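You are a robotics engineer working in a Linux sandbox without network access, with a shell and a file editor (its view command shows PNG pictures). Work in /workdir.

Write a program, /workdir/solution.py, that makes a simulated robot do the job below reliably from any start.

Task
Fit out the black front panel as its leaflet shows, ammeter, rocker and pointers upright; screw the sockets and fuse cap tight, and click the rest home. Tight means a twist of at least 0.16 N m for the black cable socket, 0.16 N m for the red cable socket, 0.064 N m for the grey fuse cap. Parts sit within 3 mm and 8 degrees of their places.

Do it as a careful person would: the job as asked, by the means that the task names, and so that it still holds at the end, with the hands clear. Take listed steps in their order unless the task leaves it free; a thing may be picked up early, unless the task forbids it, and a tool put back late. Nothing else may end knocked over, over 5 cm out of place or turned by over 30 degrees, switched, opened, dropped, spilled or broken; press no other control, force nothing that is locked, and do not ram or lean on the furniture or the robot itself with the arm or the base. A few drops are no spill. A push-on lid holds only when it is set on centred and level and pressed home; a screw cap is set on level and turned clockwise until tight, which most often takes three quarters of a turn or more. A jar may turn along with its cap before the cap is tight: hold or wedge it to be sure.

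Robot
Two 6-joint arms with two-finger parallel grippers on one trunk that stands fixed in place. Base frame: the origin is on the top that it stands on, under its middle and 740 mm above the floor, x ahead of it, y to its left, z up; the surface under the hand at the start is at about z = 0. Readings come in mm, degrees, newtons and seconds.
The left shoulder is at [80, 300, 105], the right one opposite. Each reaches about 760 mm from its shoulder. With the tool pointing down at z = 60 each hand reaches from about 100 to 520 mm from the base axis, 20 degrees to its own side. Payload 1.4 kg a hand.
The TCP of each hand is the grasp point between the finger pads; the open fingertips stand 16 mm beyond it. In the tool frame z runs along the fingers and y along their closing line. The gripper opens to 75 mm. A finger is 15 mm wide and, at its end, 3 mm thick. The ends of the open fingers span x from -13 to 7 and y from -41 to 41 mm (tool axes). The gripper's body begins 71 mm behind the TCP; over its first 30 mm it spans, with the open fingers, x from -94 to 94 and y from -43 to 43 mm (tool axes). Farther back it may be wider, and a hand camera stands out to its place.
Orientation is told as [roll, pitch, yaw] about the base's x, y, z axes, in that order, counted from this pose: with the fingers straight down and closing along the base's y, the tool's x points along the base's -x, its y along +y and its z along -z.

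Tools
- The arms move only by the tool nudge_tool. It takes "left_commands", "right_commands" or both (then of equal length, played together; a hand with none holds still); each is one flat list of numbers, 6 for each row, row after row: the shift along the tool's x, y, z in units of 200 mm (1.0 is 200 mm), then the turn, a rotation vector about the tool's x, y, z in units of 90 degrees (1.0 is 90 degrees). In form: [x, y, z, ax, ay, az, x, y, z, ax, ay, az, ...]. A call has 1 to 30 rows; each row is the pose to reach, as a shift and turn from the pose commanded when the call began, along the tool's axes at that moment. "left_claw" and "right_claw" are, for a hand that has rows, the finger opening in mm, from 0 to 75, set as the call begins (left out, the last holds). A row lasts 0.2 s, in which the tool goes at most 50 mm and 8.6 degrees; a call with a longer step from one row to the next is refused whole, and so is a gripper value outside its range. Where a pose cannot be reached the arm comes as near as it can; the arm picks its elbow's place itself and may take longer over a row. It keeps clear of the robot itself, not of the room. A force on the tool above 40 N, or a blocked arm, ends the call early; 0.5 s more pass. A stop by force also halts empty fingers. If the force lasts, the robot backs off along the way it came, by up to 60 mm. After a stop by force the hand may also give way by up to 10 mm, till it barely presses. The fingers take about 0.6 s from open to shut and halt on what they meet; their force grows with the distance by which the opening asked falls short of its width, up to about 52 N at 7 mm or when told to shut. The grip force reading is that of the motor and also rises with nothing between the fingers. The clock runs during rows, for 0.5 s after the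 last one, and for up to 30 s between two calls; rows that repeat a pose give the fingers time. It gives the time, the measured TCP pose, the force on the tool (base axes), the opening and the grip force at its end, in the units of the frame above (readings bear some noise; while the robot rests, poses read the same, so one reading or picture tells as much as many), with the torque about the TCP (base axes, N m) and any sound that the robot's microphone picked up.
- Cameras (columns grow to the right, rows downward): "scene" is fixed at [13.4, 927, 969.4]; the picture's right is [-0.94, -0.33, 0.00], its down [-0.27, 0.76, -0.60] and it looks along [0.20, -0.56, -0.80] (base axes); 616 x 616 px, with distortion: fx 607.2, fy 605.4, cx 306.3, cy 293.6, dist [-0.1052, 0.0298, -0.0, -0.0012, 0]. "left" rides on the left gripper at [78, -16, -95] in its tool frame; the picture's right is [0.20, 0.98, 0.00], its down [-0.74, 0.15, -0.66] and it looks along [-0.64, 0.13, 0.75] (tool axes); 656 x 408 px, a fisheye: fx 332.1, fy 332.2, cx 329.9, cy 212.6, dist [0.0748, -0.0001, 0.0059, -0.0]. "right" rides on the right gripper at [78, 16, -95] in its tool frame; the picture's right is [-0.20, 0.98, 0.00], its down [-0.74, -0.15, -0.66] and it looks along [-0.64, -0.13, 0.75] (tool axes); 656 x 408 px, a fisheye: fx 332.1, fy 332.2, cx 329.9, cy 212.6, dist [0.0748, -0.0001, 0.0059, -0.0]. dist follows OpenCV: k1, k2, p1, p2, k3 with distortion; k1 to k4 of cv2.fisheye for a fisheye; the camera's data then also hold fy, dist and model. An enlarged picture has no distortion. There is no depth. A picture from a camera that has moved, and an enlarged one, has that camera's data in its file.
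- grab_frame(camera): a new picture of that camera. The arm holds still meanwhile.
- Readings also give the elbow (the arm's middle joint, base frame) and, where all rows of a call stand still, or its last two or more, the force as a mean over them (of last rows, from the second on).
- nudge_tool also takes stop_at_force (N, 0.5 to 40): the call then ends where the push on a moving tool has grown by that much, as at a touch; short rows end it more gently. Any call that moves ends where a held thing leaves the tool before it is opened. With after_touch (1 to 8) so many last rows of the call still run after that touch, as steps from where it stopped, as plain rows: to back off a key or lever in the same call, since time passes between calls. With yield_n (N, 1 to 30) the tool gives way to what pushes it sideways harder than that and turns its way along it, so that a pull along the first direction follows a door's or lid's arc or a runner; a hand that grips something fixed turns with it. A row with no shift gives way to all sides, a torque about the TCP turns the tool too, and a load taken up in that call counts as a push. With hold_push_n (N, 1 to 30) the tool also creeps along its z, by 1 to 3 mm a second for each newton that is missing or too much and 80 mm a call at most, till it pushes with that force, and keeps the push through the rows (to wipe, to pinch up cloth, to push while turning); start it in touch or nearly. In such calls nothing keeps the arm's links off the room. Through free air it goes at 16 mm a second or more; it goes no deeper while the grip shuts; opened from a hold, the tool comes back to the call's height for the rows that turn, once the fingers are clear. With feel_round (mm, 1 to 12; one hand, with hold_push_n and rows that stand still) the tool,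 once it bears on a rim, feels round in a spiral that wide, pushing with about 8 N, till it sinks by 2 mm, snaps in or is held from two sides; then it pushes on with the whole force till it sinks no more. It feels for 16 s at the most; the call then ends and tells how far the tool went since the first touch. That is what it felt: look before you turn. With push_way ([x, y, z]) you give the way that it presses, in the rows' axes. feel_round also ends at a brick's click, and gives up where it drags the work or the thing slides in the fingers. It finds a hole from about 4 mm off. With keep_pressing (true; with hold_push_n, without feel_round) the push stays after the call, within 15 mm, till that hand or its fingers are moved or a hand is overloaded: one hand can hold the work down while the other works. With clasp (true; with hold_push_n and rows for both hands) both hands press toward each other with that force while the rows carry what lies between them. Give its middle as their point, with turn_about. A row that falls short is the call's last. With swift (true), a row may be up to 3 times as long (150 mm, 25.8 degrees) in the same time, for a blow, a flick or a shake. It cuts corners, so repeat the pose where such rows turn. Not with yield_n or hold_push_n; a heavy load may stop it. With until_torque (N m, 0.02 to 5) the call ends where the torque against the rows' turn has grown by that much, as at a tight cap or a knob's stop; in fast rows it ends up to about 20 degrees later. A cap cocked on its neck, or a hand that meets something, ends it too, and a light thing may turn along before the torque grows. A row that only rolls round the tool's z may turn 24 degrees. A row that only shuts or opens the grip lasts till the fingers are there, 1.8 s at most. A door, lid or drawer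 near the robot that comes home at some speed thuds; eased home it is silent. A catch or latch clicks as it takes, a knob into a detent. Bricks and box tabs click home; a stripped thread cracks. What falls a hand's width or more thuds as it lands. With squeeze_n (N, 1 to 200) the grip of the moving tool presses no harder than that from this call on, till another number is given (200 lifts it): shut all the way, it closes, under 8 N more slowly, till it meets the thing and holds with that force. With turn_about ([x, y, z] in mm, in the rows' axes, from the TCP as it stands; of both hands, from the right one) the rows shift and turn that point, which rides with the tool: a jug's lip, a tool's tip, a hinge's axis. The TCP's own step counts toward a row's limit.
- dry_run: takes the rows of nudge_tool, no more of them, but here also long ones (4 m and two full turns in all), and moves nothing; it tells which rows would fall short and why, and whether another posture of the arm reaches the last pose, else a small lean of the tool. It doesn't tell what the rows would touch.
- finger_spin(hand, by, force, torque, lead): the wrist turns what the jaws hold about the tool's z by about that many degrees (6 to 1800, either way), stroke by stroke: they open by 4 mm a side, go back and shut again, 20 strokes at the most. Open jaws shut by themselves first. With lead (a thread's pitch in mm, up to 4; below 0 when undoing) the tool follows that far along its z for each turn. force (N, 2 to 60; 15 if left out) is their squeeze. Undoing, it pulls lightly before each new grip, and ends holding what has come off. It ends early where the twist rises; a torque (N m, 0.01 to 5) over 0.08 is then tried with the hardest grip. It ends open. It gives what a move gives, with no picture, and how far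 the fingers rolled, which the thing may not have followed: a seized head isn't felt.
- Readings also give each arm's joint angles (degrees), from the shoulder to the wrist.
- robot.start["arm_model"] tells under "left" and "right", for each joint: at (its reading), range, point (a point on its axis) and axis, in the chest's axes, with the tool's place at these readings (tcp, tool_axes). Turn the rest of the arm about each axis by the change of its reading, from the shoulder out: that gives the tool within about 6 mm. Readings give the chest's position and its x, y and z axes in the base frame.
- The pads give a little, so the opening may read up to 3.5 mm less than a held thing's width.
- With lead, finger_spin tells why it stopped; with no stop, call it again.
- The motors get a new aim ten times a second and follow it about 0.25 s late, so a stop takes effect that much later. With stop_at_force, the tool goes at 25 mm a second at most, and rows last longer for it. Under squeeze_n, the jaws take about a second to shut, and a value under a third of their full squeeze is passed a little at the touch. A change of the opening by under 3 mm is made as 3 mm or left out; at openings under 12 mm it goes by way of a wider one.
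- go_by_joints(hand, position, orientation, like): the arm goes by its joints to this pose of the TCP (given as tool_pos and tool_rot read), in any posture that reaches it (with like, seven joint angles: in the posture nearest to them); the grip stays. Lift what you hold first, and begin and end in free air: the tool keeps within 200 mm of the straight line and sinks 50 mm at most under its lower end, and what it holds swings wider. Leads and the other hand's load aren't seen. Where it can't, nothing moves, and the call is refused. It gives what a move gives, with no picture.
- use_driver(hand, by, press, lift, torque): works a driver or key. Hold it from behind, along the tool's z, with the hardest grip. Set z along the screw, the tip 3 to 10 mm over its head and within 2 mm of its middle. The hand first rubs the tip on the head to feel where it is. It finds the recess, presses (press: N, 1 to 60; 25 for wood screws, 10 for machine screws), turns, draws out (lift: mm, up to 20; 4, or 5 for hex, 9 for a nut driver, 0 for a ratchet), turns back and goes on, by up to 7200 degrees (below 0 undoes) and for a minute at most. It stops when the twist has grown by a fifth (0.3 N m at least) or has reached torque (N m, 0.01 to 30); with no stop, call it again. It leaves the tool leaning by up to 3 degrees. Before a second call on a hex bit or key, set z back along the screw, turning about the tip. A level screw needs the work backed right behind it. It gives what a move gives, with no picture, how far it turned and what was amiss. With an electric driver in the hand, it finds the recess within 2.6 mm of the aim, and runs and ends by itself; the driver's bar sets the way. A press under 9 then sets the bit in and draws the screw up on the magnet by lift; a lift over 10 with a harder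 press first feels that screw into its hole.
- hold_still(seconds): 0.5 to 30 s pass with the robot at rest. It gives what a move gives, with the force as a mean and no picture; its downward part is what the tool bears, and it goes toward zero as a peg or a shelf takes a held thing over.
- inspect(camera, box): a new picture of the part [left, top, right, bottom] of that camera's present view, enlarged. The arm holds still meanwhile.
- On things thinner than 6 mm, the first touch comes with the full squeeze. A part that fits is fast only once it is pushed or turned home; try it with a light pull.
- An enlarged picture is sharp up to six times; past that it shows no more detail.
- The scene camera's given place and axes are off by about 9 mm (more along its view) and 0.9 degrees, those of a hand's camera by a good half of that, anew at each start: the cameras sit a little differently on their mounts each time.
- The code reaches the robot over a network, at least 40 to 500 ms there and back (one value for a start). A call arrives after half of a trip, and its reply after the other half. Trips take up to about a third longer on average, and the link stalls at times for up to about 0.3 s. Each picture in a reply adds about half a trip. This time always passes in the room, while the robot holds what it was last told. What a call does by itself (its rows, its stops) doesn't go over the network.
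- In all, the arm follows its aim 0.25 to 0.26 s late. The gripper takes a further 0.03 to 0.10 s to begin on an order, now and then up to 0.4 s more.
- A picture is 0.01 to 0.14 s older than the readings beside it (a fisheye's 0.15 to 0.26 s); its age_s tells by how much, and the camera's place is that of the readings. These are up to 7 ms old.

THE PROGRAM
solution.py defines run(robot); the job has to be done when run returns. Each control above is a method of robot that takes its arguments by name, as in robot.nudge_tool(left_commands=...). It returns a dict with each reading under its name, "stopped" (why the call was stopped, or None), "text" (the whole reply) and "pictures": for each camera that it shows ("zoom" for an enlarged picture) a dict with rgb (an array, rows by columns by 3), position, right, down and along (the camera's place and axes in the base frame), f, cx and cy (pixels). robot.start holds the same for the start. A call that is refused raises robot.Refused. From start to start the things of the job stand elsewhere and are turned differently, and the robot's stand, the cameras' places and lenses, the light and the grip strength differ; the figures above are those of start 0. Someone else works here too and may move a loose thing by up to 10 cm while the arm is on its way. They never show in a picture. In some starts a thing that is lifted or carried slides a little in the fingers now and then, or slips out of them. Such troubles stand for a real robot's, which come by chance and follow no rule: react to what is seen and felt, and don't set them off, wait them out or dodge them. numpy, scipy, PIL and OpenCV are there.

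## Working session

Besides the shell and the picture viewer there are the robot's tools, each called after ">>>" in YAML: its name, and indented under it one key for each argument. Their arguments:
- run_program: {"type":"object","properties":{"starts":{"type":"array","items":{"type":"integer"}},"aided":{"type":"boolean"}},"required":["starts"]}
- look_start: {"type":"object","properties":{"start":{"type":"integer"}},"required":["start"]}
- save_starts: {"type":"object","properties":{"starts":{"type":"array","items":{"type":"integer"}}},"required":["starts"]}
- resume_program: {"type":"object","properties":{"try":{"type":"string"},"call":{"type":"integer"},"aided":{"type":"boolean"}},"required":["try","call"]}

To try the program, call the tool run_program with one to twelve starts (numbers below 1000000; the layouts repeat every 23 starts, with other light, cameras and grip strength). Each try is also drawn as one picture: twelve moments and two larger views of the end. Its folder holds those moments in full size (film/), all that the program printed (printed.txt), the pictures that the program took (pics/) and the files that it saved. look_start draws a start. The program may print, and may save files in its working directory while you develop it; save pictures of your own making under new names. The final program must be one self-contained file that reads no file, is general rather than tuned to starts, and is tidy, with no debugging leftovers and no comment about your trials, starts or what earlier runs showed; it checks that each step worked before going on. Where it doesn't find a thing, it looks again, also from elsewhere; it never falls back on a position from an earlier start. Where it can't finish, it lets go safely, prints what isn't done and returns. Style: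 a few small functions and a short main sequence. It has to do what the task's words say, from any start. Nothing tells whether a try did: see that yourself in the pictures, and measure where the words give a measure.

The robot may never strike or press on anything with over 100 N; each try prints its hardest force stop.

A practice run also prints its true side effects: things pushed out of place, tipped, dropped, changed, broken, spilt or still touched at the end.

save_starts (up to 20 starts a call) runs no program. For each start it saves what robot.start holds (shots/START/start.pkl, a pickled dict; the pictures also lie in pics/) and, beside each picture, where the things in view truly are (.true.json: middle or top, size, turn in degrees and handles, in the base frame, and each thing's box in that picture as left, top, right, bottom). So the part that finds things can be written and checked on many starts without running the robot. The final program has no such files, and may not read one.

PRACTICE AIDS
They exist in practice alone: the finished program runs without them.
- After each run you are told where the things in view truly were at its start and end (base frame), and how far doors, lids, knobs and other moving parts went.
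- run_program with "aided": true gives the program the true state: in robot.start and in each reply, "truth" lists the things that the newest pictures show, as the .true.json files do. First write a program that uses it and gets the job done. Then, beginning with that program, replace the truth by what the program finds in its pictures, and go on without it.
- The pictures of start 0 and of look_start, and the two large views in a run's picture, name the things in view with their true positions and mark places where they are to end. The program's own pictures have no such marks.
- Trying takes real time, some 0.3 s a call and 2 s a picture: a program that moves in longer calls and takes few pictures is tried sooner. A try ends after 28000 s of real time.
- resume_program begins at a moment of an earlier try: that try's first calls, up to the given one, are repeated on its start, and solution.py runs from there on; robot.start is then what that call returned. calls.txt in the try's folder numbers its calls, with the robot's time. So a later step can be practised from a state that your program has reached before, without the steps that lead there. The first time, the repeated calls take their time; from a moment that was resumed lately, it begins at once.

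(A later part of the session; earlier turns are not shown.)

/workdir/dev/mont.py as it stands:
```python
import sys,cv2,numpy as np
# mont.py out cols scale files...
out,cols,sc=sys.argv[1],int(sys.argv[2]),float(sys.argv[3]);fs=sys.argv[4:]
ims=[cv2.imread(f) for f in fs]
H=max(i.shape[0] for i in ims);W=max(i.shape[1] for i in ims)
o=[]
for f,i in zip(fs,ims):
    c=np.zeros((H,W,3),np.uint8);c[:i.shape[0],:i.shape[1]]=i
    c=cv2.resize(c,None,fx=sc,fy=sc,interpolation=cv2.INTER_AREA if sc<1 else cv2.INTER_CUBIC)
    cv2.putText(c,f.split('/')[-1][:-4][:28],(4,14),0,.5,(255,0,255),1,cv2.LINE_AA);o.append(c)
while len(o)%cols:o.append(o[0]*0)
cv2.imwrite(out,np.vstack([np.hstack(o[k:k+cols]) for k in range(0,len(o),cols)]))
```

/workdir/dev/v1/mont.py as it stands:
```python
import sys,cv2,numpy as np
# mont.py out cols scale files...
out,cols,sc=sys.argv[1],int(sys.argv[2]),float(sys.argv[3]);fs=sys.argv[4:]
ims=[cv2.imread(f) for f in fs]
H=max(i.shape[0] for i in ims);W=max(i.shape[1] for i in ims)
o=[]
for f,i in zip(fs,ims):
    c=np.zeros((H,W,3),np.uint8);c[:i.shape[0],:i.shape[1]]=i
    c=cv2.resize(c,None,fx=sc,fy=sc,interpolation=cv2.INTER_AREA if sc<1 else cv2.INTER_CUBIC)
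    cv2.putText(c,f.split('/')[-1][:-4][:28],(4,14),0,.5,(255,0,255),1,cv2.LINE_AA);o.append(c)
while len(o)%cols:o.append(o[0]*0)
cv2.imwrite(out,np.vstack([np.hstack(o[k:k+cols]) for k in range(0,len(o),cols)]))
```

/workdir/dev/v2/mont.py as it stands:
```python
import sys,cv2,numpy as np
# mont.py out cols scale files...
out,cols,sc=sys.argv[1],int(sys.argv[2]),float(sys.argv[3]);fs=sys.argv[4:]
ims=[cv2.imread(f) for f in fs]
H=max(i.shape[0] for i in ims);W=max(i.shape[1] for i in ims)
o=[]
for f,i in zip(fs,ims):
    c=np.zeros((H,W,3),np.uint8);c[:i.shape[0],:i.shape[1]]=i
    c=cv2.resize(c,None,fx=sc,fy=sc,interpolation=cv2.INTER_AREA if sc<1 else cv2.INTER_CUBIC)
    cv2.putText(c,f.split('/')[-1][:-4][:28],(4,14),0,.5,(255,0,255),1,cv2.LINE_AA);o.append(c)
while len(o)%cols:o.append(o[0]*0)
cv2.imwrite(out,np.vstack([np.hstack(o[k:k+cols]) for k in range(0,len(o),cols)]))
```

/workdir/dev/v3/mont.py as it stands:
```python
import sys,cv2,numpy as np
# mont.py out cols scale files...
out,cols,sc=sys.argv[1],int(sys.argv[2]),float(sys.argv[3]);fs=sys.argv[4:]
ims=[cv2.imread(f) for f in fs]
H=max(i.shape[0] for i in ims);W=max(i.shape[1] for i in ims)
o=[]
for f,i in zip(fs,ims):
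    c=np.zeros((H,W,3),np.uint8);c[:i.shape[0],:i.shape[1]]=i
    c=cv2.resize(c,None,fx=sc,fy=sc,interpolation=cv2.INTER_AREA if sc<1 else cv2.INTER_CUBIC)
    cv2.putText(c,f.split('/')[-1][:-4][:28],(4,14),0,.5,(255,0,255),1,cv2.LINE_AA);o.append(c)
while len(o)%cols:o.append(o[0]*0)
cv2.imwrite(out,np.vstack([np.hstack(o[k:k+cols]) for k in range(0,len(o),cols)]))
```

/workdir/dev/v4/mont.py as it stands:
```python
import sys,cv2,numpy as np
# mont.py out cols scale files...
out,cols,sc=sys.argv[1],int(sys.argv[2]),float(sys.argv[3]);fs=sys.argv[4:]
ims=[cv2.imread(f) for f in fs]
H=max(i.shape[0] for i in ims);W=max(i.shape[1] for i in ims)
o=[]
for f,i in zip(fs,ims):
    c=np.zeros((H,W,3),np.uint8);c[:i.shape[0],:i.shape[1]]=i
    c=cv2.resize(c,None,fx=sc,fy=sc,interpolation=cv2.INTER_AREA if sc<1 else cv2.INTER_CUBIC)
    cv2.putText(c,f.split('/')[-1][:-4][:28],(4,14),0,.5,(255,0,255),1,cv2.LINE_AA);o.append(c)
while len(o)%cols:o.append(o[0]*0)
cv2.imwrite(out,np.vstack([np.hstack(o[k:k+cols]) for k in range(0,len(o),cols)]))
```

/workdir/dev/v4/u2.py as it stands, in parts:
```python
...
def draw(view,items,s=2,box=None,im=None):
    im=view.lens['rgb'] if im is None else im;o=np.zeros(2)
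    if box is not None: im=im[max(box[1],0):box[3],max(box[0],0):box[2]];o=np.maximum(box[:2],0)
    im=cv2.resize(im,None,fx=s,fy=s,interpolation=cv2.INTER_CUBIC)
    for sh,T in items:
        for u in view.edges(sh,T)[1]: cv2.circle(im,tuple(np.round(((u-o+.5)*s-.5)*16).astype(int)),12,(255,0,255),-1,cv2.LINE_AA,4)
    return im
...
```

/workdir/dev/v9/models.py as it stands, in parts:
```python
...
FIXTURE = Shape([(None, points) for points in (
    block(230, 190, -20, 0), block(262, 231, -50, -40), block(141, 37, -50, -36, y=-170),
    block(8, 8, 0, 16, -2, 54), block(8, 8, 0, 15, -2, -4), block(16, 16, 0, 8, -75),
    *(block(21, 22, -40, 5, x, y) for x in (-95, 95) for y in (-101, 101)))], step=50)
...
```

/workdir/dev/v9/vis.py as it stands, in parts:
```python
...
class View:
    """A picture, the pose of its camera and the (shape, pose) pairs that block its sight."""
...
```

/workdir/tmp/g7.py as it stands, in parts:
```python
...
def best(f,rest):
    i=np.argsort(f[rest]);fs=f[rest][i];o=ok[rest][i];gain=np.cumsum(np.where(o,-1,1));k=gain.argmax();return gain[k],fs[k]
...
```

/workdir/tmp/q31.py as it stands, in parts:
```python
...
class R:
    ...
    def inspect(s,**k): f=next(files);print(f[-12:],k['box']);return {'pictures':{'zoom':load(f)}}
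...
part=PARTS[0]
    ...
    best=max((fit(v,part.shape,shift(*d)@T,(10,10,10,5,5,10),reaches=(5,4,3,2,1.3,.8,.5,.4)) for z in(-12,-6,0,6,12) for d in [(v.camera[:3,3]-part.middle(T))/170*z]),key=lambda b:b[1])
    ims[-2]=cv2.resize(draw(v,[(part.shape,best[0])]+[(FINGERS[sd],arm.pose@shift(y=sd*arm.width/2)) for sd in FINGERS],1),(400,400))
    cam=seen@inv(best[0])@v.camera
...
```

```bash
cd /workdir && python3 - <<'E'
s=open('tmp/q31.py').read()
s=s.replace("cv2.resize(draw(v,[(part.shape,best[0])]+","cv2.resize(draw(View(v.lens,v.camera),[(part.shape,seen),(FIXTURE,bench.panel)]+")
open('tmp/q31.py','w').write(s)
E
python3 tmp/q31.py 041_start306 1 >/dev/null; ls runs/041_start306/film; cat runs/041_start306/pics/0{47,50,57,63}_zoom.json
```

```text
00_0s.png
01_45s.png
02_95s.png
03_143s.png
04_230s.png
05_353s.png
06_602s.png
07_842s.png
08_1105s.png
09_1298s.png
10_1523s.png
11_1717s.png
{"position": [317.3, 530.4, 213.8], "right": [-0.0242, 0.9944, 0.1031], "down": [0.717, -0.0546, 0.6949], "along": [0.6967, 0.0907, -0.7116], "f": 1160.7, "cx": 325.5, "cy": 647.6, "age_s": 0.164}{"position": [382.2, 465.4, 156.3], "right": [-0.8675, 0.4963, 0.0327], "down": [0.3323, 0.5292, 0.7807], "along": [0.3701, 0.6882, -0.624], "f": 863.7, "cx": 344.8, "cy": 565.2, "age_s": 0.153}{"position": [382.6, 461.9, 154.0], "right": [-0.8608, 0.5077, 0.0343], "down": [0.3447, 0.5322, 0.7733], "along": [0.3744, 0.6775, -0.6332], "f": 866.7, "cx": 347.6, "cy": 524.8, "age_s": 0.161}{"position": [383.0, 461.4, 158.0], "right": [-0.8638, 0.503, 0.0298], "down": [0.3362, 0.5315, 0.7775], "along": [0.3753, 0.6816, -0.6282], "f": 878.7, "cx": 338.6, "cy": 549.7, "age_s": 0.152}
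```

View /workdir/tmp/m1.png

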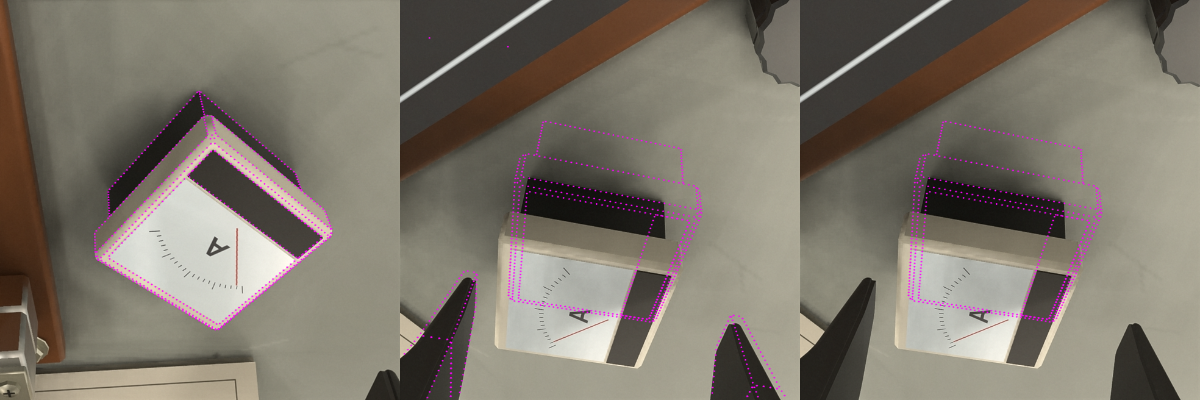

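```bash
cd /workdir && cat > solution.py <<'E'
def run(robot):
    def say(r): print(r["clock"], r["left_tool_pos"], r["left_tool_rot"], r["left_ft_force"], r["left_torque"], r["left_joint angles"])
    say(robot.start); print(robot.start["text"][-300:])
    for k in range(3):
        robot.inspect(camera="left", box=[217, 10, 441, 234])
        say(robot.hold_still(seconds=0.5))
    robot.inspect(camera="scene", box=[20, 150, 320, 450])
E
```

```text
(no output)
```

>>> resume_program:
  try: "041_start306"
  call: 37
  aided: true

```text
start 306: the program ran to its end; ended at 99 s after 7 calls; force stops 0; side effects: none; picture: runs/042_start306/film.png
truly, at the start (base frame, mm): panel fuse middle [226.0, 513.0, 19.0], turned 150.0 degrees; ammeter middle [433.0, 569.0, 18.0], turned -131.0 degrees; mains rocker middle [463.0, 222.0, 12.0], turned 102.0 degrees; green lamp lens middle [183.0, 288.0, 8.0], turned -118.0 degrees; yellow lamp lens middle [291.0, 137.0, 8.0], turned -170.0 degrees; black cable socket middle [270.0, 563.0, 17.0], turned -55.0 degrees; red cable socket middle [246.0, 263.0, 17.0], turned 176.0 degrees; red pointer knob middle [315.0, 636.0, 11.0], turned -130.0 degrees; blue pointer knob middle [349.0, 164.0, 11.0], turned -49.0 degrees; red scrap tray middle [350.0, -390.0, 15.0], turned -90.0 degrees; red guard knob middle [270.0, -285.0, 9.0], turned 180.0 degrees; clear roller guard middle [265.0, -165.0, 6.0], turned -90.0 degrees; drive leaflet middle [629.0, -175.0, 133.0], turned -90.0 degrees; yellow roller knob middle [390.0, -5.0, 9.0], turned 180.0 degrees; worn drive roller middle [460.0, -5.0, 6.0], turned -90.0 degrees; new drive roller middle [300.0, -5.0, 6.0], turned -65.0 degrees
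truly, at the end (base frame, mm): panel fuse middle [226.0, 513.0, 19.0], turned 150.0 degrees; ammeter middle [433.0, 569.0, 18.0], turned -131.0 degrees; mains rocker middle [463.0, 222.0, 12.0], turned 102.0 degrees; green lamp lens middle [183.0, 288.0, 8.0], turned -118.0 degrees; yellow lamp lens middle [291.0, 137.0, 8.0], turned -170.0 degrees; black cable socket middle [270.0, 563.0, 17.0], turned -55.0 degrees; red cable socket middle [246.0, 263.0, 17.0], turned 176.0 degrees; grey fuse cap middle [351.0, 529.0, 10.0], turned -12.0 degrees; red pointer knob middle [315.0, 636.0, 11.0], turned -130.0 degrees; blue pointer knob middle [349.0, 164.0, 11.0], turned -49.0 degrees; red scrap tray middle [350.0, -390.0, 15.0], turned -90.0 degrees; red guard knob middle [270.0, -285.0, 9.0], turned 180.0 degrees; clear roller guard middle [265.0, -165.0, 6.0], turned -90.0 degrees; panel leaflet middle [613.0, 382.0, 133.0], turned -91.0 degrees; drive leaflet middle [629.0, -175.0, 133.0], turned -90.0 degrees; yellow roller knob middle [390.0, -5.0, 9.0], turned 180.0 degrees
95.3 [428.9, 548.9, 78.6] [3.9, -10.2, 47.9] [-0.5, -0.3, -1.5] [-0.04, 0.02, 0.02] [-33.0, 42.7, 0.0, 55.7, 72.8, 96.4, 14.7]
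3]
right_width: 75.0
right_grip_force: 0.0
right_joint angles: [0.4, 25.9, 0.0, 73.6, 81.7, 89.7, 0.4]
right_elbow: [194.8, -299.0, 341.9]
left joints allow a turn about the tool's z of: [130.0, -100.0]
chest position: [0.0, 0.0, 104.9]
chest axes: [[1.0, 0.0, 0.0], [0.0, 1.0, 0.0], [0.0, 0.0, 1.0]]
96.5 [430.0, 550.7, 80.2] [3.8, -10.6, 48.1] [-4.6, -3.1, -2.4] [0.01, -0.01, -0.02] [-33.2, 42.7, 0.0, 55.2, 72.7, 96.4, 14.7]
97.8 [430.1, 550.8, 80.3] [3.8, -10.7, 48.1] [-5.2, -3.0, -2.1] [0.01, -0.02, -0.03] [-33.2, 42.7, 0.0, 55.2, 72.7, 96.4, 14.7]
99.0 [430.2, 550.8, 80.3] [3.8, -10.7, 48.1] [-4.5, -2.8, -2.9] [0.02, -0.01, 0.02] [-33.2, 42.7, 0.0, 55.2, 72.7, 96.4, 14.7]
```

```bash
cd /workdir && cp dev/v9/final_c.py solution.py; d=$(ls -d runs/042_*); ls $d/pics | tail -12; python3 dev/mont.py tmp/m1.png 4 0.5 $(ls $d/pics/*zoom.png | tail -4)
```

```text
051_zoom.json
051_zoom.png
053_zoom.json
053_zoom.png
055_zoom.json
055_zoom.png
057_zoom.json
057_zoom.png
```

View /workdir/tmp/m1.png

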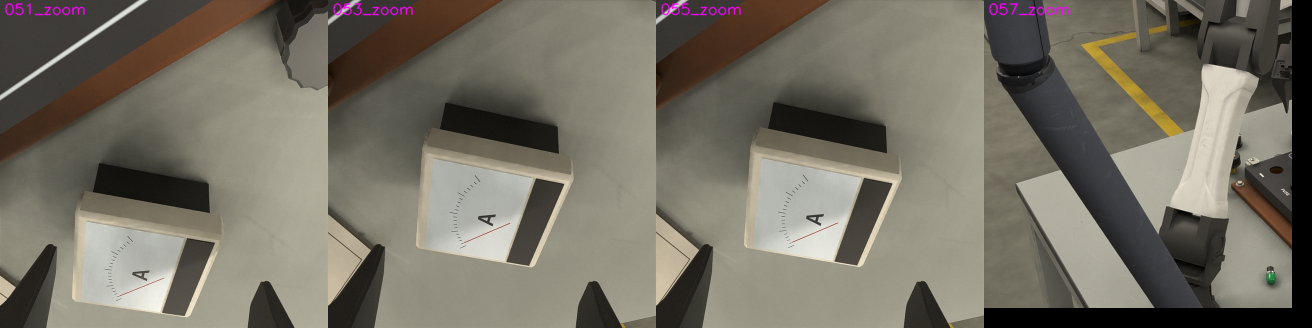

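```bash
cd /workdir; cmp solution.py dev/v9/final_c.py && echo same; wc solution.py; grep -n "def \|^class " solution.py
```

```text
same
 1778 10804 83859 solution.py
25:def shift(x=0.0, y=0.0, z=0.0):
31:def turn(x=0.0, y=0.0, z=0.0):
37:def motion(v):
41:def upright(x, y, yaw, z=0.0):
45:def six(T):
50:def apply(T, points):
54:def heading(v):
58:def wrap(angle):
74:def links(q):
82:def tool_at(q):
86:def joints_for(T):
102:def slack_of(q):
107:def own_room(q, opening):
118:def loads(q):
132:def pushing(T, point, force):
140:def downward(position, yaw, tilt=0.0):
145:def read_tool(reply):
151:def read_camera(picture):
161:def circle(diameter, z, x=0.0, y=0.0, n=32):
166:def oblong(length, width, z, x=0.0, y=0.0):
171:def lathe(*rings):
175:def block(length, width, low, high, x=0.0, y=0.0):
179:def trace(a, b, step):
186:class Shape:
189:    def __init__(self, solids, outlines=(), strokes=(), step=1.5):
210:    def hits(self, eye, points, margin=0.0):
220:    def seen_edges(self, eye):
230:def to_pixels(lens, points):
242:class View:
245:    def __init__(self, picture, camera, screens=()):
253:    def screen(self, shape, pose):
257:    def cover(self, shape, pose):
269:    def table(self):
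275:    def pixels(self, points):
278:    def sample(self, pixels, image=None):
283:    def shows(self, points):
291:    def edges(self, shape, pose):
300:    def scale(self, pose):
305:def match_edges(view, shape, pose, reach):
329:def align(view, shape, start, slack, tries=1500):
349:def fit(view, shape, start, slack, axes=np.eye(4), reaches=(2, 1.3, 0.8, 0.5, 0.4)):
376:def panel_shape():
387:def finger_shape(side):
413:class Part:
434:    def square(self):
438:    def hue(self):
443:    def height(self):
446:    def middle(self, pose):
449:    def resting(self, x, y, yaw, tilt, floor=0.0):
453:    def lies(self, x, y, tilt, floor):
459:def stroke(x0, x1, ys, z):
463:def lens(colour, y):
469:def knob(colour, size, top, y):
479:def socket(name, colour, y):
519:def ramp(value, zero, one):
523:def colour_maps(rgb):
536:def edge_maps(image, faint):
543:class Patch:
546:    def __init__(self, view, point, radius):
566:    def pixels(self, points):
570:    def paint(self, shape, pose):
583:    def suits(self, shape, pose, slides):
589:        def total(image, mask):
592:        def mean(found, mask, unseen):
608:def grid(reach, step):
613:def best_match(patches, shape, poses, reach, axes=FLAT):
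637:class Mishap(Exception):
641:class Lost(Mishap):
648:def bend(q, errors):
652:def footing(errors):
656:def true_tool(read, errors):
661:def line(a, b, step=45.0, angle=7.5, least=0):
668:def path(stops, *steps):
672:def raised(T, fence=np.inf):
684:def gaze(target, distance, lean=0, side=0, spin=0):
696:class Arm:
699:    def __init__(self, robot):
706:    def heed(self, reply):
713:    def pose(self):
717:    def aim(self):
722:    def camera(self):
726:    def stand(self):
732:    def upper_arm(self):
735:    def orders(self, poses):
740:    def rows(self, orders):
743:    def follow(self, poses, touching=False, **options):
763:    def slide(self, *stops, step=5, **options):
767:    def grip(self, opening, **options):
770:    def move(self, goal, within=np.inf, step=25):
783:    def travel(self, goal, **options):
789:    def can_reach(self, opening, *poses):
798:    def look(self, target=None, radius=45):
812:    def calibrate(self, panel):
814:        def misfit(x):
834:def darkest_patch(view):
847:def sight_panel(arm, view, guess, doubt):
863:def find_panel(arm):
894:def outlooks(panel, swing):
904:def find_leaflet(views, panel):
921:def leaflet_heights(points, panel, leaflet):
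928:def things_in(views, panel, leaflet):
946:def identify(views, place, parts, wanted, reach=25):
948:    def worth(view):
963:def oriented(view, part, pose):
976:def slant(view, pose, pointer):
980:    def sharpness(angle):
987:class Bench:
990:    def __init__(self, arm, panel):
996:    def look(self, target=None, radius=60):
1012:    def seat(self, part):
1015:    def hides(self, eye, points):
1020:    def floor(self, place):
1026:    def possible(self, match):
1035:    def search_panel(self, part):
1042:    def survey(self, wanted=None, swing=0):
1059:    def assign(self):
1069:    def vantage(self, part, attempt):
1074:        def cost(T):
1082:    def measure(self, part, attempt):
1099:    def confirm(self, part):
1114:    def find(self, part):
1132:def skin(*solids, step):
1149:def hand_points(T, q, opening):
1157:class Relief:
1162:    def __init__(self, bench, part):
1174:    def add(self, heights, solids):
1181:    def cells(self, points):
1184:    def cost(self, T, opening):
1197:    def clear_spots(self, panel):
1215:class Grasp:
1222:def hover(T):
1226:def hold(height, spin=0, lean=0):
1231:def lean_of(held):
1236:def swung(held, angle):
1241:def tipped(angle, tilt):
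1246:def folding(part, wall, held):
1257:class Plan:
1260:    def __init__(self, bench, part):
1266:    def once(self, work, T):
1273:    def grasps(self, pose, leans, place, skew=0, up=0, roll=0.3):
1289:    def room(self, tool, pose):
1305:    def dock(self, held):
1314:    def wall(self, held):
1322:    def askew(self, held):
1325:    def onward(self, held):
1337:    def direct(self, pose):
1344:    def prospect(self, pose):
1352:    def stopover(self, held):
1357:        def landed(spot, yaw, tilt):
1374:    def detours(self, pose, cramped=False):
1390:    def choose(self, pose, doubt, foiled):
1394:        def blame(tool):
1405:    def dip(self, home, held, wish):
1412:    def press(self, doubt):
1421:    def arc(self, opening):
1429:def plain_rest(part, pose, tilt):
1442:class Fitting:
1445:    def __init__(self, bench, part):
1453:    def pose(self):
1457:    def rim(self):
1462:    def height(self):
1465:    def take(self):
1490:    def pinch(self):
1500:    def check(self, swings=(0, -14, 14)):
1513:        def worth(found):
1524:    def let_go(self):
1532:    def put_down(self):
1543:    def fold(self, wall):
1561:    def bring(self, plan):
1575:    def poised(self, angle, out, up, tilt=0, twist=0, down=0, drag=0):
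1581:    def dip(self, angle):
1592:    def stir(self):
1600:    def sink(self):
1609:    def enter(self, plan):
1625:    def press(self):
1643:    def screw(self):
1670:    def twist(self):
1673:    def snug(self, room):
1681:    def spot(self):
1691:    def sits(self):
1694:    def true_up(self, tool):
1709:    def advance(self):
1729:    def recover(self):
1743:    def complete(self):
1766:def run(robot):
```

```bash
cd /workdir; cat dev/arm.py; cat dev/job.py; cat dev/main.py
```

```text
# ---------------------------------------------------------------- the arm

# What the readings miss: joint offsets (6), sag (4), the camera's seat (6), the foot's seat (3).
USUAL_ERRORS = np.r_[np.zeros(6), 0.04, 0.04, 0.55, 0.4, np.zeros(9)]
ERROR_SPREADS = np.r_[0.01, 0.5, 0.5, 3, 3, 3, 0.04, 0.04, 0.25, 0.25,
                      6, 6, 6, 0.3, 0.3, 0.3, 2, 0.3, 0.3]
CAMERA = np.array([78, -16, -95])
CRUISE = 140
ROW = np.array([200, 200, 200, 90, 90, 90])


class Mishap(Exception):
    """A step did not go as it should."""


class Lost(Mishap):
    """A thing is nowhere to be seen."""


FAULTS = Mishap, ValueError, cv2.error  # the last two: a picture from which nothing can be reckoned


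def bend(q, errors):
    return errors[:6] + np.r_[0, errors[6:10], 0] * loads(q)


def footing(errors):
    return motion([0, 0, *errors[16:], 0])


def true_tool(read, errors):
    q = joints_for(read)
    return footing(errors) @ tool_at(q + bend(q, errors))


def line(a, b, step=45.0, angle=7.5, least=0):
    """Poses from a (left out) straight to b."""
    v = six(inv(a) @ b)
    n = int(max(norm(v[:3]) / step, norm(v[3:]) / angle, least)) + 1
    return [a @ motion(v * k / n) for k in range(1, n + 1)]


def path(stops, *steps):
    return [T for a, b in zip(stops, stops[1:]) for T in line(a, b, *steps)]


def raised(T, fence=np.inf):
    """The joint angles of a pose at cruising height, over T or as near as reach and a fence allow."""
    up = shift(z=max(CRUISE - T[2, 3], 0)) @ T
    out = np.r_[T[:2, 3] - FOOT[:2], 0]
    for share in np.linspace(0, 1, 11):
        pose = shift(*out * share * (300 / norm(out) - 1)) @ up
        q = joints_for(pose)
        if 30 < q[2] < 150 and pose[0, 3] < fence and (norm(out) > 200 or share > 0.35):
            break
    return np.clip(q, LOWEST + 5, HIGHEST - 5)


def gaze(target, distance, lean=0, side=0, spin=0):
    """A tool pose with the target in the camera's clear view, nearer or leaning more if need be."""
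    for nearer, more in np.ndindex(12, 8):
        T = shift(*target) @ turn(z=heading(target - FOOT)) @ turn(y=-lean - 3 * more)
        aim = CAMERA + max(distance - 12 * nearer, 170) * np.array([-0.4, 0.1, 0.91])
        T = T @ turn(x=side) @ turn(z=spin) @ DOWN @ shift(*-aim)
        q = joints_for(T)
        if slack_of(q) > 5 and q[1] > -48:
            return T
    return tool_at(raised(downward(target, heading(target - FOOT))))


class Arm:
    """The left arm, addressed by where its fingers truly are."""

    def __init__(self, robot):
        self.robot, self.errors, self.sightings, self.snaps = robot, USUAL_ERRORS, [], 0
        self.fence = np.inf  # the hand cruises on the near side of this x
        self.lens = robot.start["pictures"]["left"]
        self.mount = inv(read_tool(robot.start)) @ read_camera(self.lens)
        self.heed(robot.start)

    def heed(self, reply):
        self.reply, self.width = reply, reply["left_width"]
        self.read = self.sent = read_tool(reply)
        self.snaps += len(re.findall("heard:.*(?:snap|click)", reply["text"]))
        return reply

    @property
    def pose(self):
        return true_tool(self.read, self.errors)

    @property
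    def aim(self):
        """Where the tool would be if nothing held it up."""
        return true_tool(self.sent, self.errors)

    @property
    def camera(self):
        return self.pose @ self.mount @ motion(self.errors[10:16])

    @property
    def stand(self):
        """The pose of the robot's stand: the readings hold true amid the work space, and the errors shift it."""
        middle = downward((350, 300, 60), 0)
        return shift(*(true_tool(middle, self.errors) - middle)[:2, 3])

    @property
    def upper_arm(self):
        return self.stand @ links(joints_for(self.read))[1]

    def orders(self, poses):
        """The poses to ask for so that the tool truly gets to the given ones."""
        joints = [joints_for(inv(footing(self.errors)) @ T) for T in poses]
        return [tool_at(np.clip(q - bend(q, self.errors), LOWEST + 1, HIGHEST - 1)) for q in joints]

    def rows(self, orders):
        return np.ravel([six(inv(self.sent) @ T) / ROW for T in orders]).tolist()

    def follow(self, poses, touching=False, **options):
        """Runs through poses and tells whether all were in reach.

        In touch the soft arm lags behind its aim, which is then kept."""
        orders, reached = self.orders(poses), True
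        while orders:
            steps = path([self.sent, *orders], 49, 8.5)
            steps, orders = steps[:30], steps[30:]
            try:
                reply = self.heed(self.robot.nudge_tool(left_commands=self.rows(steps), **options))
            except self.robot.Refused as refusal:
                raise Mishap(refusal) from refusal
            if reply["stopped"]:
                raise Mishap(reply["stopped"])
            if "out of reach" in reply["text"]:
                reached = False
            elif touching:
                self.sent = steps[-1]
        return reached

    def slide(self, *stops, step=5, **options):
        """Goes slowly through poses, in touch with something."""
        self.follow(path([self.aim, *stops], step, 3) + [stops[-1]], True, **options)

    def grip(self, opening, **options):
        self.follow([self.aim] * 3, True, left_claw=float(min(opening, 75)), **options)

    def move(self, goal, within=np.inf, step=25):
        """Goes straight to a pose, then trims what the soft joints leave over."""
        lag = np.eye(4)
        for limit in (16, 10, 5):
            swing = abs(joints_for(goal) - joints_for(self.aim))[:3].max()
            self.follow(line(self.aim, goal, step, least=int(swing / 3)) + [goal])
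            gap, lag = norm(self.pose[:3, 3] - goal[:3, 3]), inv(self.pose) @ goal @ lag
            if gap < within:
                return
            if gap > limit:
                self.sent = self.read @ lag
                raise Mishap("the hand is held up")

    def travel(self, goal, **options):
        """Goes up to cruising height, across and down to a pose."""
        stops = [joints_for(self.aim), raised(self.aim, self.fence), raised(goal, self.fence), joints_for(goal)]
        joints = [q for a, b in zip(stops, stops[1:]) for q in np.linspace(a, b, int(abs(b - a).max() / 5) + 2)[1:]]
        self.follow([*map(tool_at, joints), goal], **options)

    def can_reach(self, opening, *poses):
        """Asks the robot about a way down through poses near its own body, where it would stop short."""
        if all(norm(T[:2, 3] - FOOT[:2]) > 230 and norm(T[:2, 3]) > 260 for T in poses):
            return True
        if abs(self.width - opening) > 3:
            self.grip(opening)
        orders = self.orders([tool_at(raised(poses[0], self.fence)), *poses])
        return not re.search("row [2-9]", self.robot.dry_run(left_commands=self.rows(orders))["text"])

    def look(self, target=None, radius=45):
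        """The hand camera's whole view, or an enlarged one of a ball round the target."""
        if target is None:
            picture = self.robot.grab_frame(camera="left")["pictures"]["left"]
        else:
            point, size = apply(inv(self.camera), target), np.array(self.lens["rgb"].shape[1::-1])
            half = np.clip(self.lens["f"] * radius / norm(point), 55, 200)
            middle = np.clip(to_pixels(self.lens, point), half, size - half)
            box = [int(v) for v in (*(middle - half), *(middle + half))]
            picture = self.robot.inspect(camera="left", box=box)["pictures"]["zoom"]
        self.read = read_camera(picture) @ inv(self.mount)
        fingers = [(FINGERS[side], self.pose @ shift(y=side * self.width / 2)) for side in FINGERS]
        return View(picture, self.camera, fingers)

    def calibrate(self, panel):
        """Fits the arm's errors to all sightings of the panel and returns the panel's pose."""
        def misfit(x):
            errors, back = x[3:], inv(upright(*x[:3], PANEL_TOP))
            mount = self.mount @ motion(errors[10:16])
            gaps = [six(inv(seen) @ back @ true_tool(read, errors) @ mount)
                    for read, seen in self.sightings]
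            return np.r_[np.ravel(np.array(gaps) / (0.6, 0.6, 0.5, 0.15, 0.15, 0.15)),
                         (errors - USUAL_ERRORS) / ERROR_SPREADS]

        start = np.r_[panel[:2, 3], heading(panel[:, 0]), self.errors]
        x = least_squares(misfit, start, loss="soft_l1", ftol=1e-4).x
        self.errors = x[3:]
        return upright(*x[:3], PANEL_TOP)
# ---------------------------------------------------------------- handling the parts

FIRM, LOOSE = 40, 13  # squeezes: one that holds a part fast, one that lets it swing


class Fitting:
    """The work on one part, from the table to its seat."""

    def __init__(self, bench, part):
        self.bench, self.arm, self.part = bench, bench.arm, part
        self.held, self.sure, self.seated, self.snaps = None, False, False, bench.arm.snaps
        self.misses = self.presses = self.turned = self.steps = 0  # steps: those taken with the present hold
        self.foiled = []  # the grasps that the fingers did not get to
        self.home, self.fix = bench.seat(part), np.eye(4)  # fix: from the plan to what is seen at the seat

    @property
    def pose(self):
        return self.arm.pose @ self.held

    @property
    def rim(self):
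        """The part's pose as it first touches its seat."""
        return shift(z=self.part.travel) @ self.home

    @property
    def height(self):
        return (self.pose - self.rim)[2, 3]

    def take(self):
        arm, bench, part = self.arm, self.bench, self.part
        seen = bench.find(part)
        plan = Plan(bench, part)
        grasp = plan.choose(seen, self.misses, self.foiled)
        if grasp is None:
            bench.blanks.append(part.middle(seen))
            raise Mishap("there is no room to take it")
        arm.travel(hover(grasp.tool), left_claw=grasp.opening)
        tool = bench.confirm(part) @ inv(seen) @ grasp.tool
        self.foiled.append(tool)
        arm.move(tool @ shift(z=-22), 2.5)
        arm.move(tool, 1.5, 5)
        self.foiled.pop()
        off = inv(arm.pose) @ tool
        note("grasp off", six(inv(off)))
        self.held, self.sure, self.steps = shift(off[0, 3], 0, off[2, 3]) @ grasp.held, False, 0
        if part.slim and plan.askew(grasp.held) and plan.onward(grasp.held) < np.inf:
            self.pinch()
        else:
            arm.grip(0, squeeze_n=FIRM)
        if arm.width < 4:
            bench.blanks.append(part.middle(seen))
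        arm.move(hover(tool))
        self.check()

    def pinch(self):
        """Shuts the fingers lightly; on a thin thing they often overshoot, and then try anew."""
        arm = self.arm
        for attempt in range(5):
            if attempt:
                arm.grip(arm.width + 8)
            arm.grip(0, squeeze_n=LOOSE)
            if arm.heed(arm.robot.hold_still(seconds=1))["left_grip_force"] < 1.5 * LOOSE:
                break

    def check(self, swings=(0, -14, 14)):
        """Measures how the part lies in the fingers, between which it may have slid or swung."""
        arm, part = self.arm, self.part
        if arm.width < 4:
            raise Mishap("it is not in the hand")
        view, tool = arm.look(part.middle(self.pose), 60), arm.pose
        patch = Patch(view, part.middle(self.pose), part.shape.radius + 25)
        starts = [self.pose]
        for out, swing in product((0, -4, 4), swings):
            poses = [tool @ shift(z=out) @ turn(z=twist) @ swung(self.held, swing) for twist in range(-36, 37, 18)]
            starts.append(best_match([patch], part.shape, poses, 8, tool[:3, :2].T)[1])
        fits = [fit(view, part.shape, start, (2, 2, 2, 2, 4, 2), tool, (3, 2, 1.3, 0.8, 0.5, 0.4)) for start in starts]

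        def worth(found):
            """A fit's support; a new hold has to be borne out better, the more so with an unlikely swing."""
            swing = abs(wrap(lean_of(inv(tool) @ found[0]) - lean_of(self.held)))
            return found[1] + 0.05 * (found is fits[0]) - 0.12 * ramp(swing, 3, 12) * (self.sure or not part.square)

        pose, support = max(fits, key=worth)
        pose = oriented(view, part, pose)
        note("in hand", six(inv(self.pose) @ pose), support, "lean", lean_of(inv(arm.pose) @ pose), "pad", apply(inv(pose) @ arm.pose, (0, 0, PAD)))
        show(view, part.shape, pose, part)
        self.sure = support > 0.3
        if self.sure:
            self.held = inv(tool) @ pose

    def let_go(self):
        """Eases any push, opens the fingers and draws them back."""
        arm = self.arm
        arm.slide(arm.pose)
        arm.grip(arm.width + 12)
        self.held = None
        arm.move(hover(arm.pose))

    def put_down(self):
        arm = self.arm
        _, tool, rest = Plan(self.bench, self.part).stopover(self.held)
        if tool is None:
            raise Mishap("there is no room to set it down")
        arm.travel(shift(z=20) @ tool)
        arm.move(shift(z=7) @ tool, 2)
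        arm.slide(shift(z=-4) @ tool)
        note("down off", six(inv(tool) @ arm.pose), "at", self.part.middle(rest), rest[2, 2])
        self.bench.places[self.part] = rest
        self.let_go()

    def fold(self, wall):
        """Swings a slim part in line with the fingers, by the panel's lower edge as a lever."""
        arm, lean = self.arm, lean_of(self.held)
        outside, under, risen, beside = folding(self.part, wall, self.held)
        arm.travel(shift(z=15) @ outside)
        arm.move(outside, 1.5)
        push = wall[:3, :3] * min(4 + 0.6 * arm.reply["left_grip_force"], 16)
        arm.slide(under, pushing(risen, risen[:3, 3], push @ (-0.15, 0, 0.35)))
        for _ in range(4):
            lag = (risen - arm.pose)[2, 3]
            if lag > 3:
                arm.slide(shift(z=min(lag, 10)) @ arm.aim)
        note("half", apply(inv(wall) @ arm.pose, (0, 0, PAD)), np.degrees(np.arcsin(-arm.pose[2, 0])), arm.reply["left_grip_force"])
        arm.slide(pushing(beside, beside[:3, 3], push @ (-1, 0, 0)))
        note("folded", apply(inv(wall) @ arm.pose, (0, 0, PAD)), np.degrees(np.arcsin(-arm.pose[2, 0])))
        arm.slide(shift(*25 * wall[:3, 0]) @ beside, step=12)
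        arm.grip(0, squeeze_n=FIRM)
        self.held = swung(self.held, -lean)
        self.check((0, *range(-28, 50, 8)))

    def bring(self, plan):
        """Holds the part over its seat and measures both; tells whether its mark shows as it did before."""
        arm, bench, part, held = self.arm, self.bench, self.part, self.held
        _, home = plan.dock(held)
        arm.travel(shift(z=part.travel + 14) @ home @ inv(held))
        self.check()
        view = arm.look()
        view.screen(part.shape, self.pose)
        panel, support = fit(view, PANEL, bench.panel, (2, 2, 2, 0.5, 0.5, 0.5), reaches=(3, 2, 1.5, 1, 0.5, 0.5))
        note("local", apply(inv(bench.panel) @ panel, part.seat) - part.seat, six(inv(bench.panel) @ panel)[3:], support)
        if support > 0.4:
            self.fix = panel @ inv(bench.panel)
        self.home = self.fix @ home
        return not part.mark or abs(six(inv(held) @ self.held)[5]) < 3

    def poised(self, angle, out, up, tilt=0, twist=0, down=0, drag=0):
        """The tool's pose with the part at its seat's rim, set out and tipped by an angle, pushed down and back."""
        way = (self.rim @ turn(z=angle))[:3, 0] * (-1 if self.part.cup else 1)
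        pose = shift(*way * out) @ shift(z=up) @ self.rim @ turn(z=twist) @ tipped(angle, tilt)
        return pushing(pose @ inv(self.held), pose[:3, 3], (0, 0, -down) - drag * way)

    def dip(self, angle):
        """Dips one edge of the part in, draws it to the wall and rights it."""
        arm, part, at = self.arm, self.part, partial(self.poised, angle)
        aside, pull = (5.0, 4.0) if part.square else (1.0, 1.8) if part.cup else (2.0, 1.8)
        arm.move(at(aside, 9, part.dip), 1.0)
        arm.slide(at(aside, -5, part.dip))
        note("dipped", angle, six(inv(self.rim) @ self.pose))
        up = self.height
        arm.slide(at(aside, up, part.dip, down=2.5), at(0, up, part.dip, down=2.5, drag=pull),
                  at(0, up - 2, down=3, drag=pull),
                  *(at(0, up - 3, -1, twist, 3.5, 0.7 * pull) for twist in (2.5, -2.5, 0)))
        note("wiggled", angle, six(inv(self.rim) @ self.pose))

    def stir(self):
        """While the part bears on the rim, wobbles it round in a widening spiral."""
        up = self.height - 1.5
        for steps in np.arange(60).reshape(-1, 6):
            if self.height > -3:
                self.arm.follow([self.poised(30 * k, -0.8 - k / 19, up, 4, (3 + k / 20) * np.sin(1.9 * k), 2.5)
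                                 for k in steps], True)
                note("stirred", steps[0], six(inv(self.rim) @ self.pose))

    def sink(self):
        """Lets the part sink under a light push, as long as it does."""
        for _ in range(4):
            up = self.height
            self.arm.slide(*(self.poised(0, 0, up - 3, 0, twist, 4) for twist in (1.5, -1.5, 0)))
            note("sunk", 0, six(inv(self.rim) @ self.pose))
            if up - self.height < 2 or self.height < 4 - self.part.travel:
                break
        self.arm.slide(self.poised(0, 0, self.height, down=1))
        note("eased", 0, six(inv(self.rim) @ self.pose))

    def enter(self, plan):
        """Sets the part into its seat, and lets go only if it has sunk in."""
        self.dip(plan.dip(self.home, self.held, 137 * self.misses))
        self.sink()
        if self.height > -3:
            self.stir()
            self.sink()
        if self.height > -self.part.travel / 2 or norm((self.pose - self.rim)[:2, 3]) > 4:
            self.arm.slide(shift(z=12 - self.height) @ self.arm.pose)
            raise Mishap("it did not go in")
        self.seated, tool = True, self.arm.pose
        self.bench.places.pop(self.part, None)
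        self.let_go()
        if self.part.mark and self.part.cup:
            self.true_up(tool)

    def press(self):
        """Presses the part with the shut fingers, harder each time; tells whether it is home."""
        arm, tool = self.arm, self.fix @ Plan(self.bench, self.part).press(self.presses)
        top = apply(self.home, (0, 0, self.part.height))
        self.presses += 1
        arm.travel(shift(z=22) @ tool, left_claw=0)
        arm.move(shift(z=12) @ tool, 1.5)
        arm.slide(shift(z=-6) @ tool)
        note("touch", six(inv(tool) @ arm.pose))
        touch, forces = shift(z=(arm.pose - tool)[2, 3]) @ tool, [2]
        for force in (20, 27, 33, 38):
            forces = [*np.arange(forces[-1], force, 1.5), force, force]
            arm.follow([pushing(touch, top, (0, 0, -f)) for f in forces], True)
            note("pressed", force, six(inv(tool) @ arm.pose))
            if arm.snaps > self.snaps:
                break
        arm.follow([pushing(touch, top, (0, 0, -f)) for f in np.arange(force, 0, -5)] + [shift(z=12) @ touch], True)
        arm.move(hover(tool))
        return arm.snaps > self.snaps or not self.part.catch and self.sits()

    def screw(self):
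        """Turns the part clockwise, stroke by stroke; tells whether it ran down its thread and got tight."""
        arm, part, opening = self.arm, self.part, self.part.widths[0] + 14
        arc = [self.fix @ T for T in Plan(self.bench, part).arc(opening)]
        note("arc", len(arc))
        arm.travel(hover(arc[0]), left_claw=opening)
        arm.move(arc[0] @ shift(z=-18), 2)
        limit = self.turned + 1400
        while self.turned < limit:
            arm.move(arc[0], 1.5)
            arm.grip(0, squeeze_n=FIRM)
            if abs(arm.width - part.widths[0]) > 4:
                break
            for k in range(3, len(arc), 3):
                reached = arm.follow([pushing(T, T[:3, 3], (0, 0, -4)) for T in arc[k - 2:k + 1]], True)
                if not reached or self.twist > part.twist + 0.04:
                    break
            self.turned += 8 * k
            note("stroke", k, self.twist, six(inv(arc[k]) @ arm.pose))
            if self.twist > part.twist + 0.04 and self.snug(min(8 * (len(arc) - k - 1), 24)):
                self.let_go()
                return self.turned > 180
            arm.slide(arm.pose)
            arm.grip(opening)
            arm.follow(arc[k - 3::-1])
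        self.let_go()
        return False

    @property
    def twist(self):
        return self.arm.reply["left_torque"][2]

    def snug(self, room):
        """Turns on in small steps with the hardest grip, till the twist is clear of the asked one and of friction."""
        arm, start, enough = self.arm, self.arm.aim, 1.6 * self.part.twist + 0.16
        for angle in np.arange(0, room, 1.5):
            if self.twist < enough:
                arm.follow([start @ turn(z=angle)] * 3, True, left_claw=0, squeeze_n=200)
                note("snug", angle, self.twist)
        return self.twist >= enough

    def spot(self):
        """Looks at the seat and gives the part's pose in the frame of its place, or None if it is not there."""
        arm, part = self.arm, self.part
        arm.travel(gaze(part.middle(self.home), 190), left_claw=75)
        view = arm.look(part.middle(self.home), 50)
        view.screens.append((PANEL, self.fix @ self.bench.panel))
        pose, support = fit(view, part.shape, self.home, (1, 1, 3, 2, 2, 3), reaches=(3, 2, 1, 0.5, 0.4))
        pose = inv(self.home) @ oriented(view, part, pose)
        note("seen", six(pose), support)
        show(view, part.shape, self.home @ pose, part)
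        return pose if support > 0.3 and norm(pose[:2, 3]) < 3 else None

    def sits(self):
        return self.spot() is not None

    def true_up(self, tool):
        """Looks at the pointer of a knob that is loose on its shaft, and turns it upright from a tool pose."""
        arm = self.arm
        for _ in range(8):
            pose = self.spot()
            angle = 0 if pose is None else heading(pose[:, 0])
            if abs(angle) < 3.5:
                break
            arm.travel(hover(tool), left_claw=self.part.widths[0] + 14)
            arm.move(tool @ shift(z=-18), 2)
            arm.move(tool, 1.5)
            arm.grip(0, squeeze_n=FIRM)
            arm.slide(self.home @ turn(z=np.clip(-0.7 * angle, -35, 35)) @ inv(self.home) @ arm.pose)
            self.let_go()

    def advance(self):
        """Takes the next step; tells whether the part is home and fast."""
        part = self.part
        if self.seated:
            if self.screw() if part.twist else self.press():
                return True
            self.seated = self.sits()
            raise Mishap("it is not fast")
        if self.held is None:
            self.take()
        plan = Plan(self.bench, part)
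        self.steps += 1
        if self.steps > 4 or not self.sure or plan.onward(self.held) >= plan.stopover(self.held)[0]:
            self.put_down()
        elif plan.askew(self.held):
            self.fold(plan.wall(self.held)[1])
        elif self.bring(plan) and not plan.askew(self.held):
            self.enter(plan)
        return False

    def recover(self):
        """Gets the hand clear after a mishap, and notes whether it still holds the part."""
        arm = self.arm
        self.misses += 1
        if self.seated:
            self.held = None
            arm.grip(arm.width + 12)
        arm.follow([shift(z=up) @ arm.pose for up in (10, 25, 25, 25)])
        if self.held is not None and arm.width < 4:
            place = self.part.middle(self.pose)
            self.bench.places[self.part] = self.part.resting(*place[:2], 0, (0, 0), self.bench.floor(place))
            self.held = None
            self.seated = norm((place - self.home[:3, 3])[:2]) < 12 and self.sits()

    def complete(self):
        """Works the part home, trying again after each mishap; tells whether it got there."""
        for _ in range(80):
            try:
                if self.advance():
                    self.bench.loose.remove(self.part)
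                    return True
            except FAULTS as fault:
                note("MISHAP", fault)
                print(f"Setback with the {self.part.name}: {fault}")
                with suppress(*FAULTS):
                    self.recover()
                self.misses += 9 * isinstance(fault, Lost)
                if self.misses > 19:
                    break
        if self.held is not None:
            with suppress(*FAULTS):
                self.put_down()
        return False
# ---------------------------------------------------------------- the job


def run(robot):
    arm, left = Arm(robot), PARTS
    try:
        bench = Bench(arm, find_panel(arm))
        bench.survey()
        left = bench.loose
        while left and Fitting(bench, left[0]).complete():
            pass
    except FAULTS as fault:
        print(f"Stopped: {fault}")
    with suppress(*FAULTS):
        arm.travel(downward(FOOT + (240, 0, 70), 0), left_claw=75)
    print("Not fitted: " + ", ".join(part.name for part in left) if left else "The panel is fitted out.")
```

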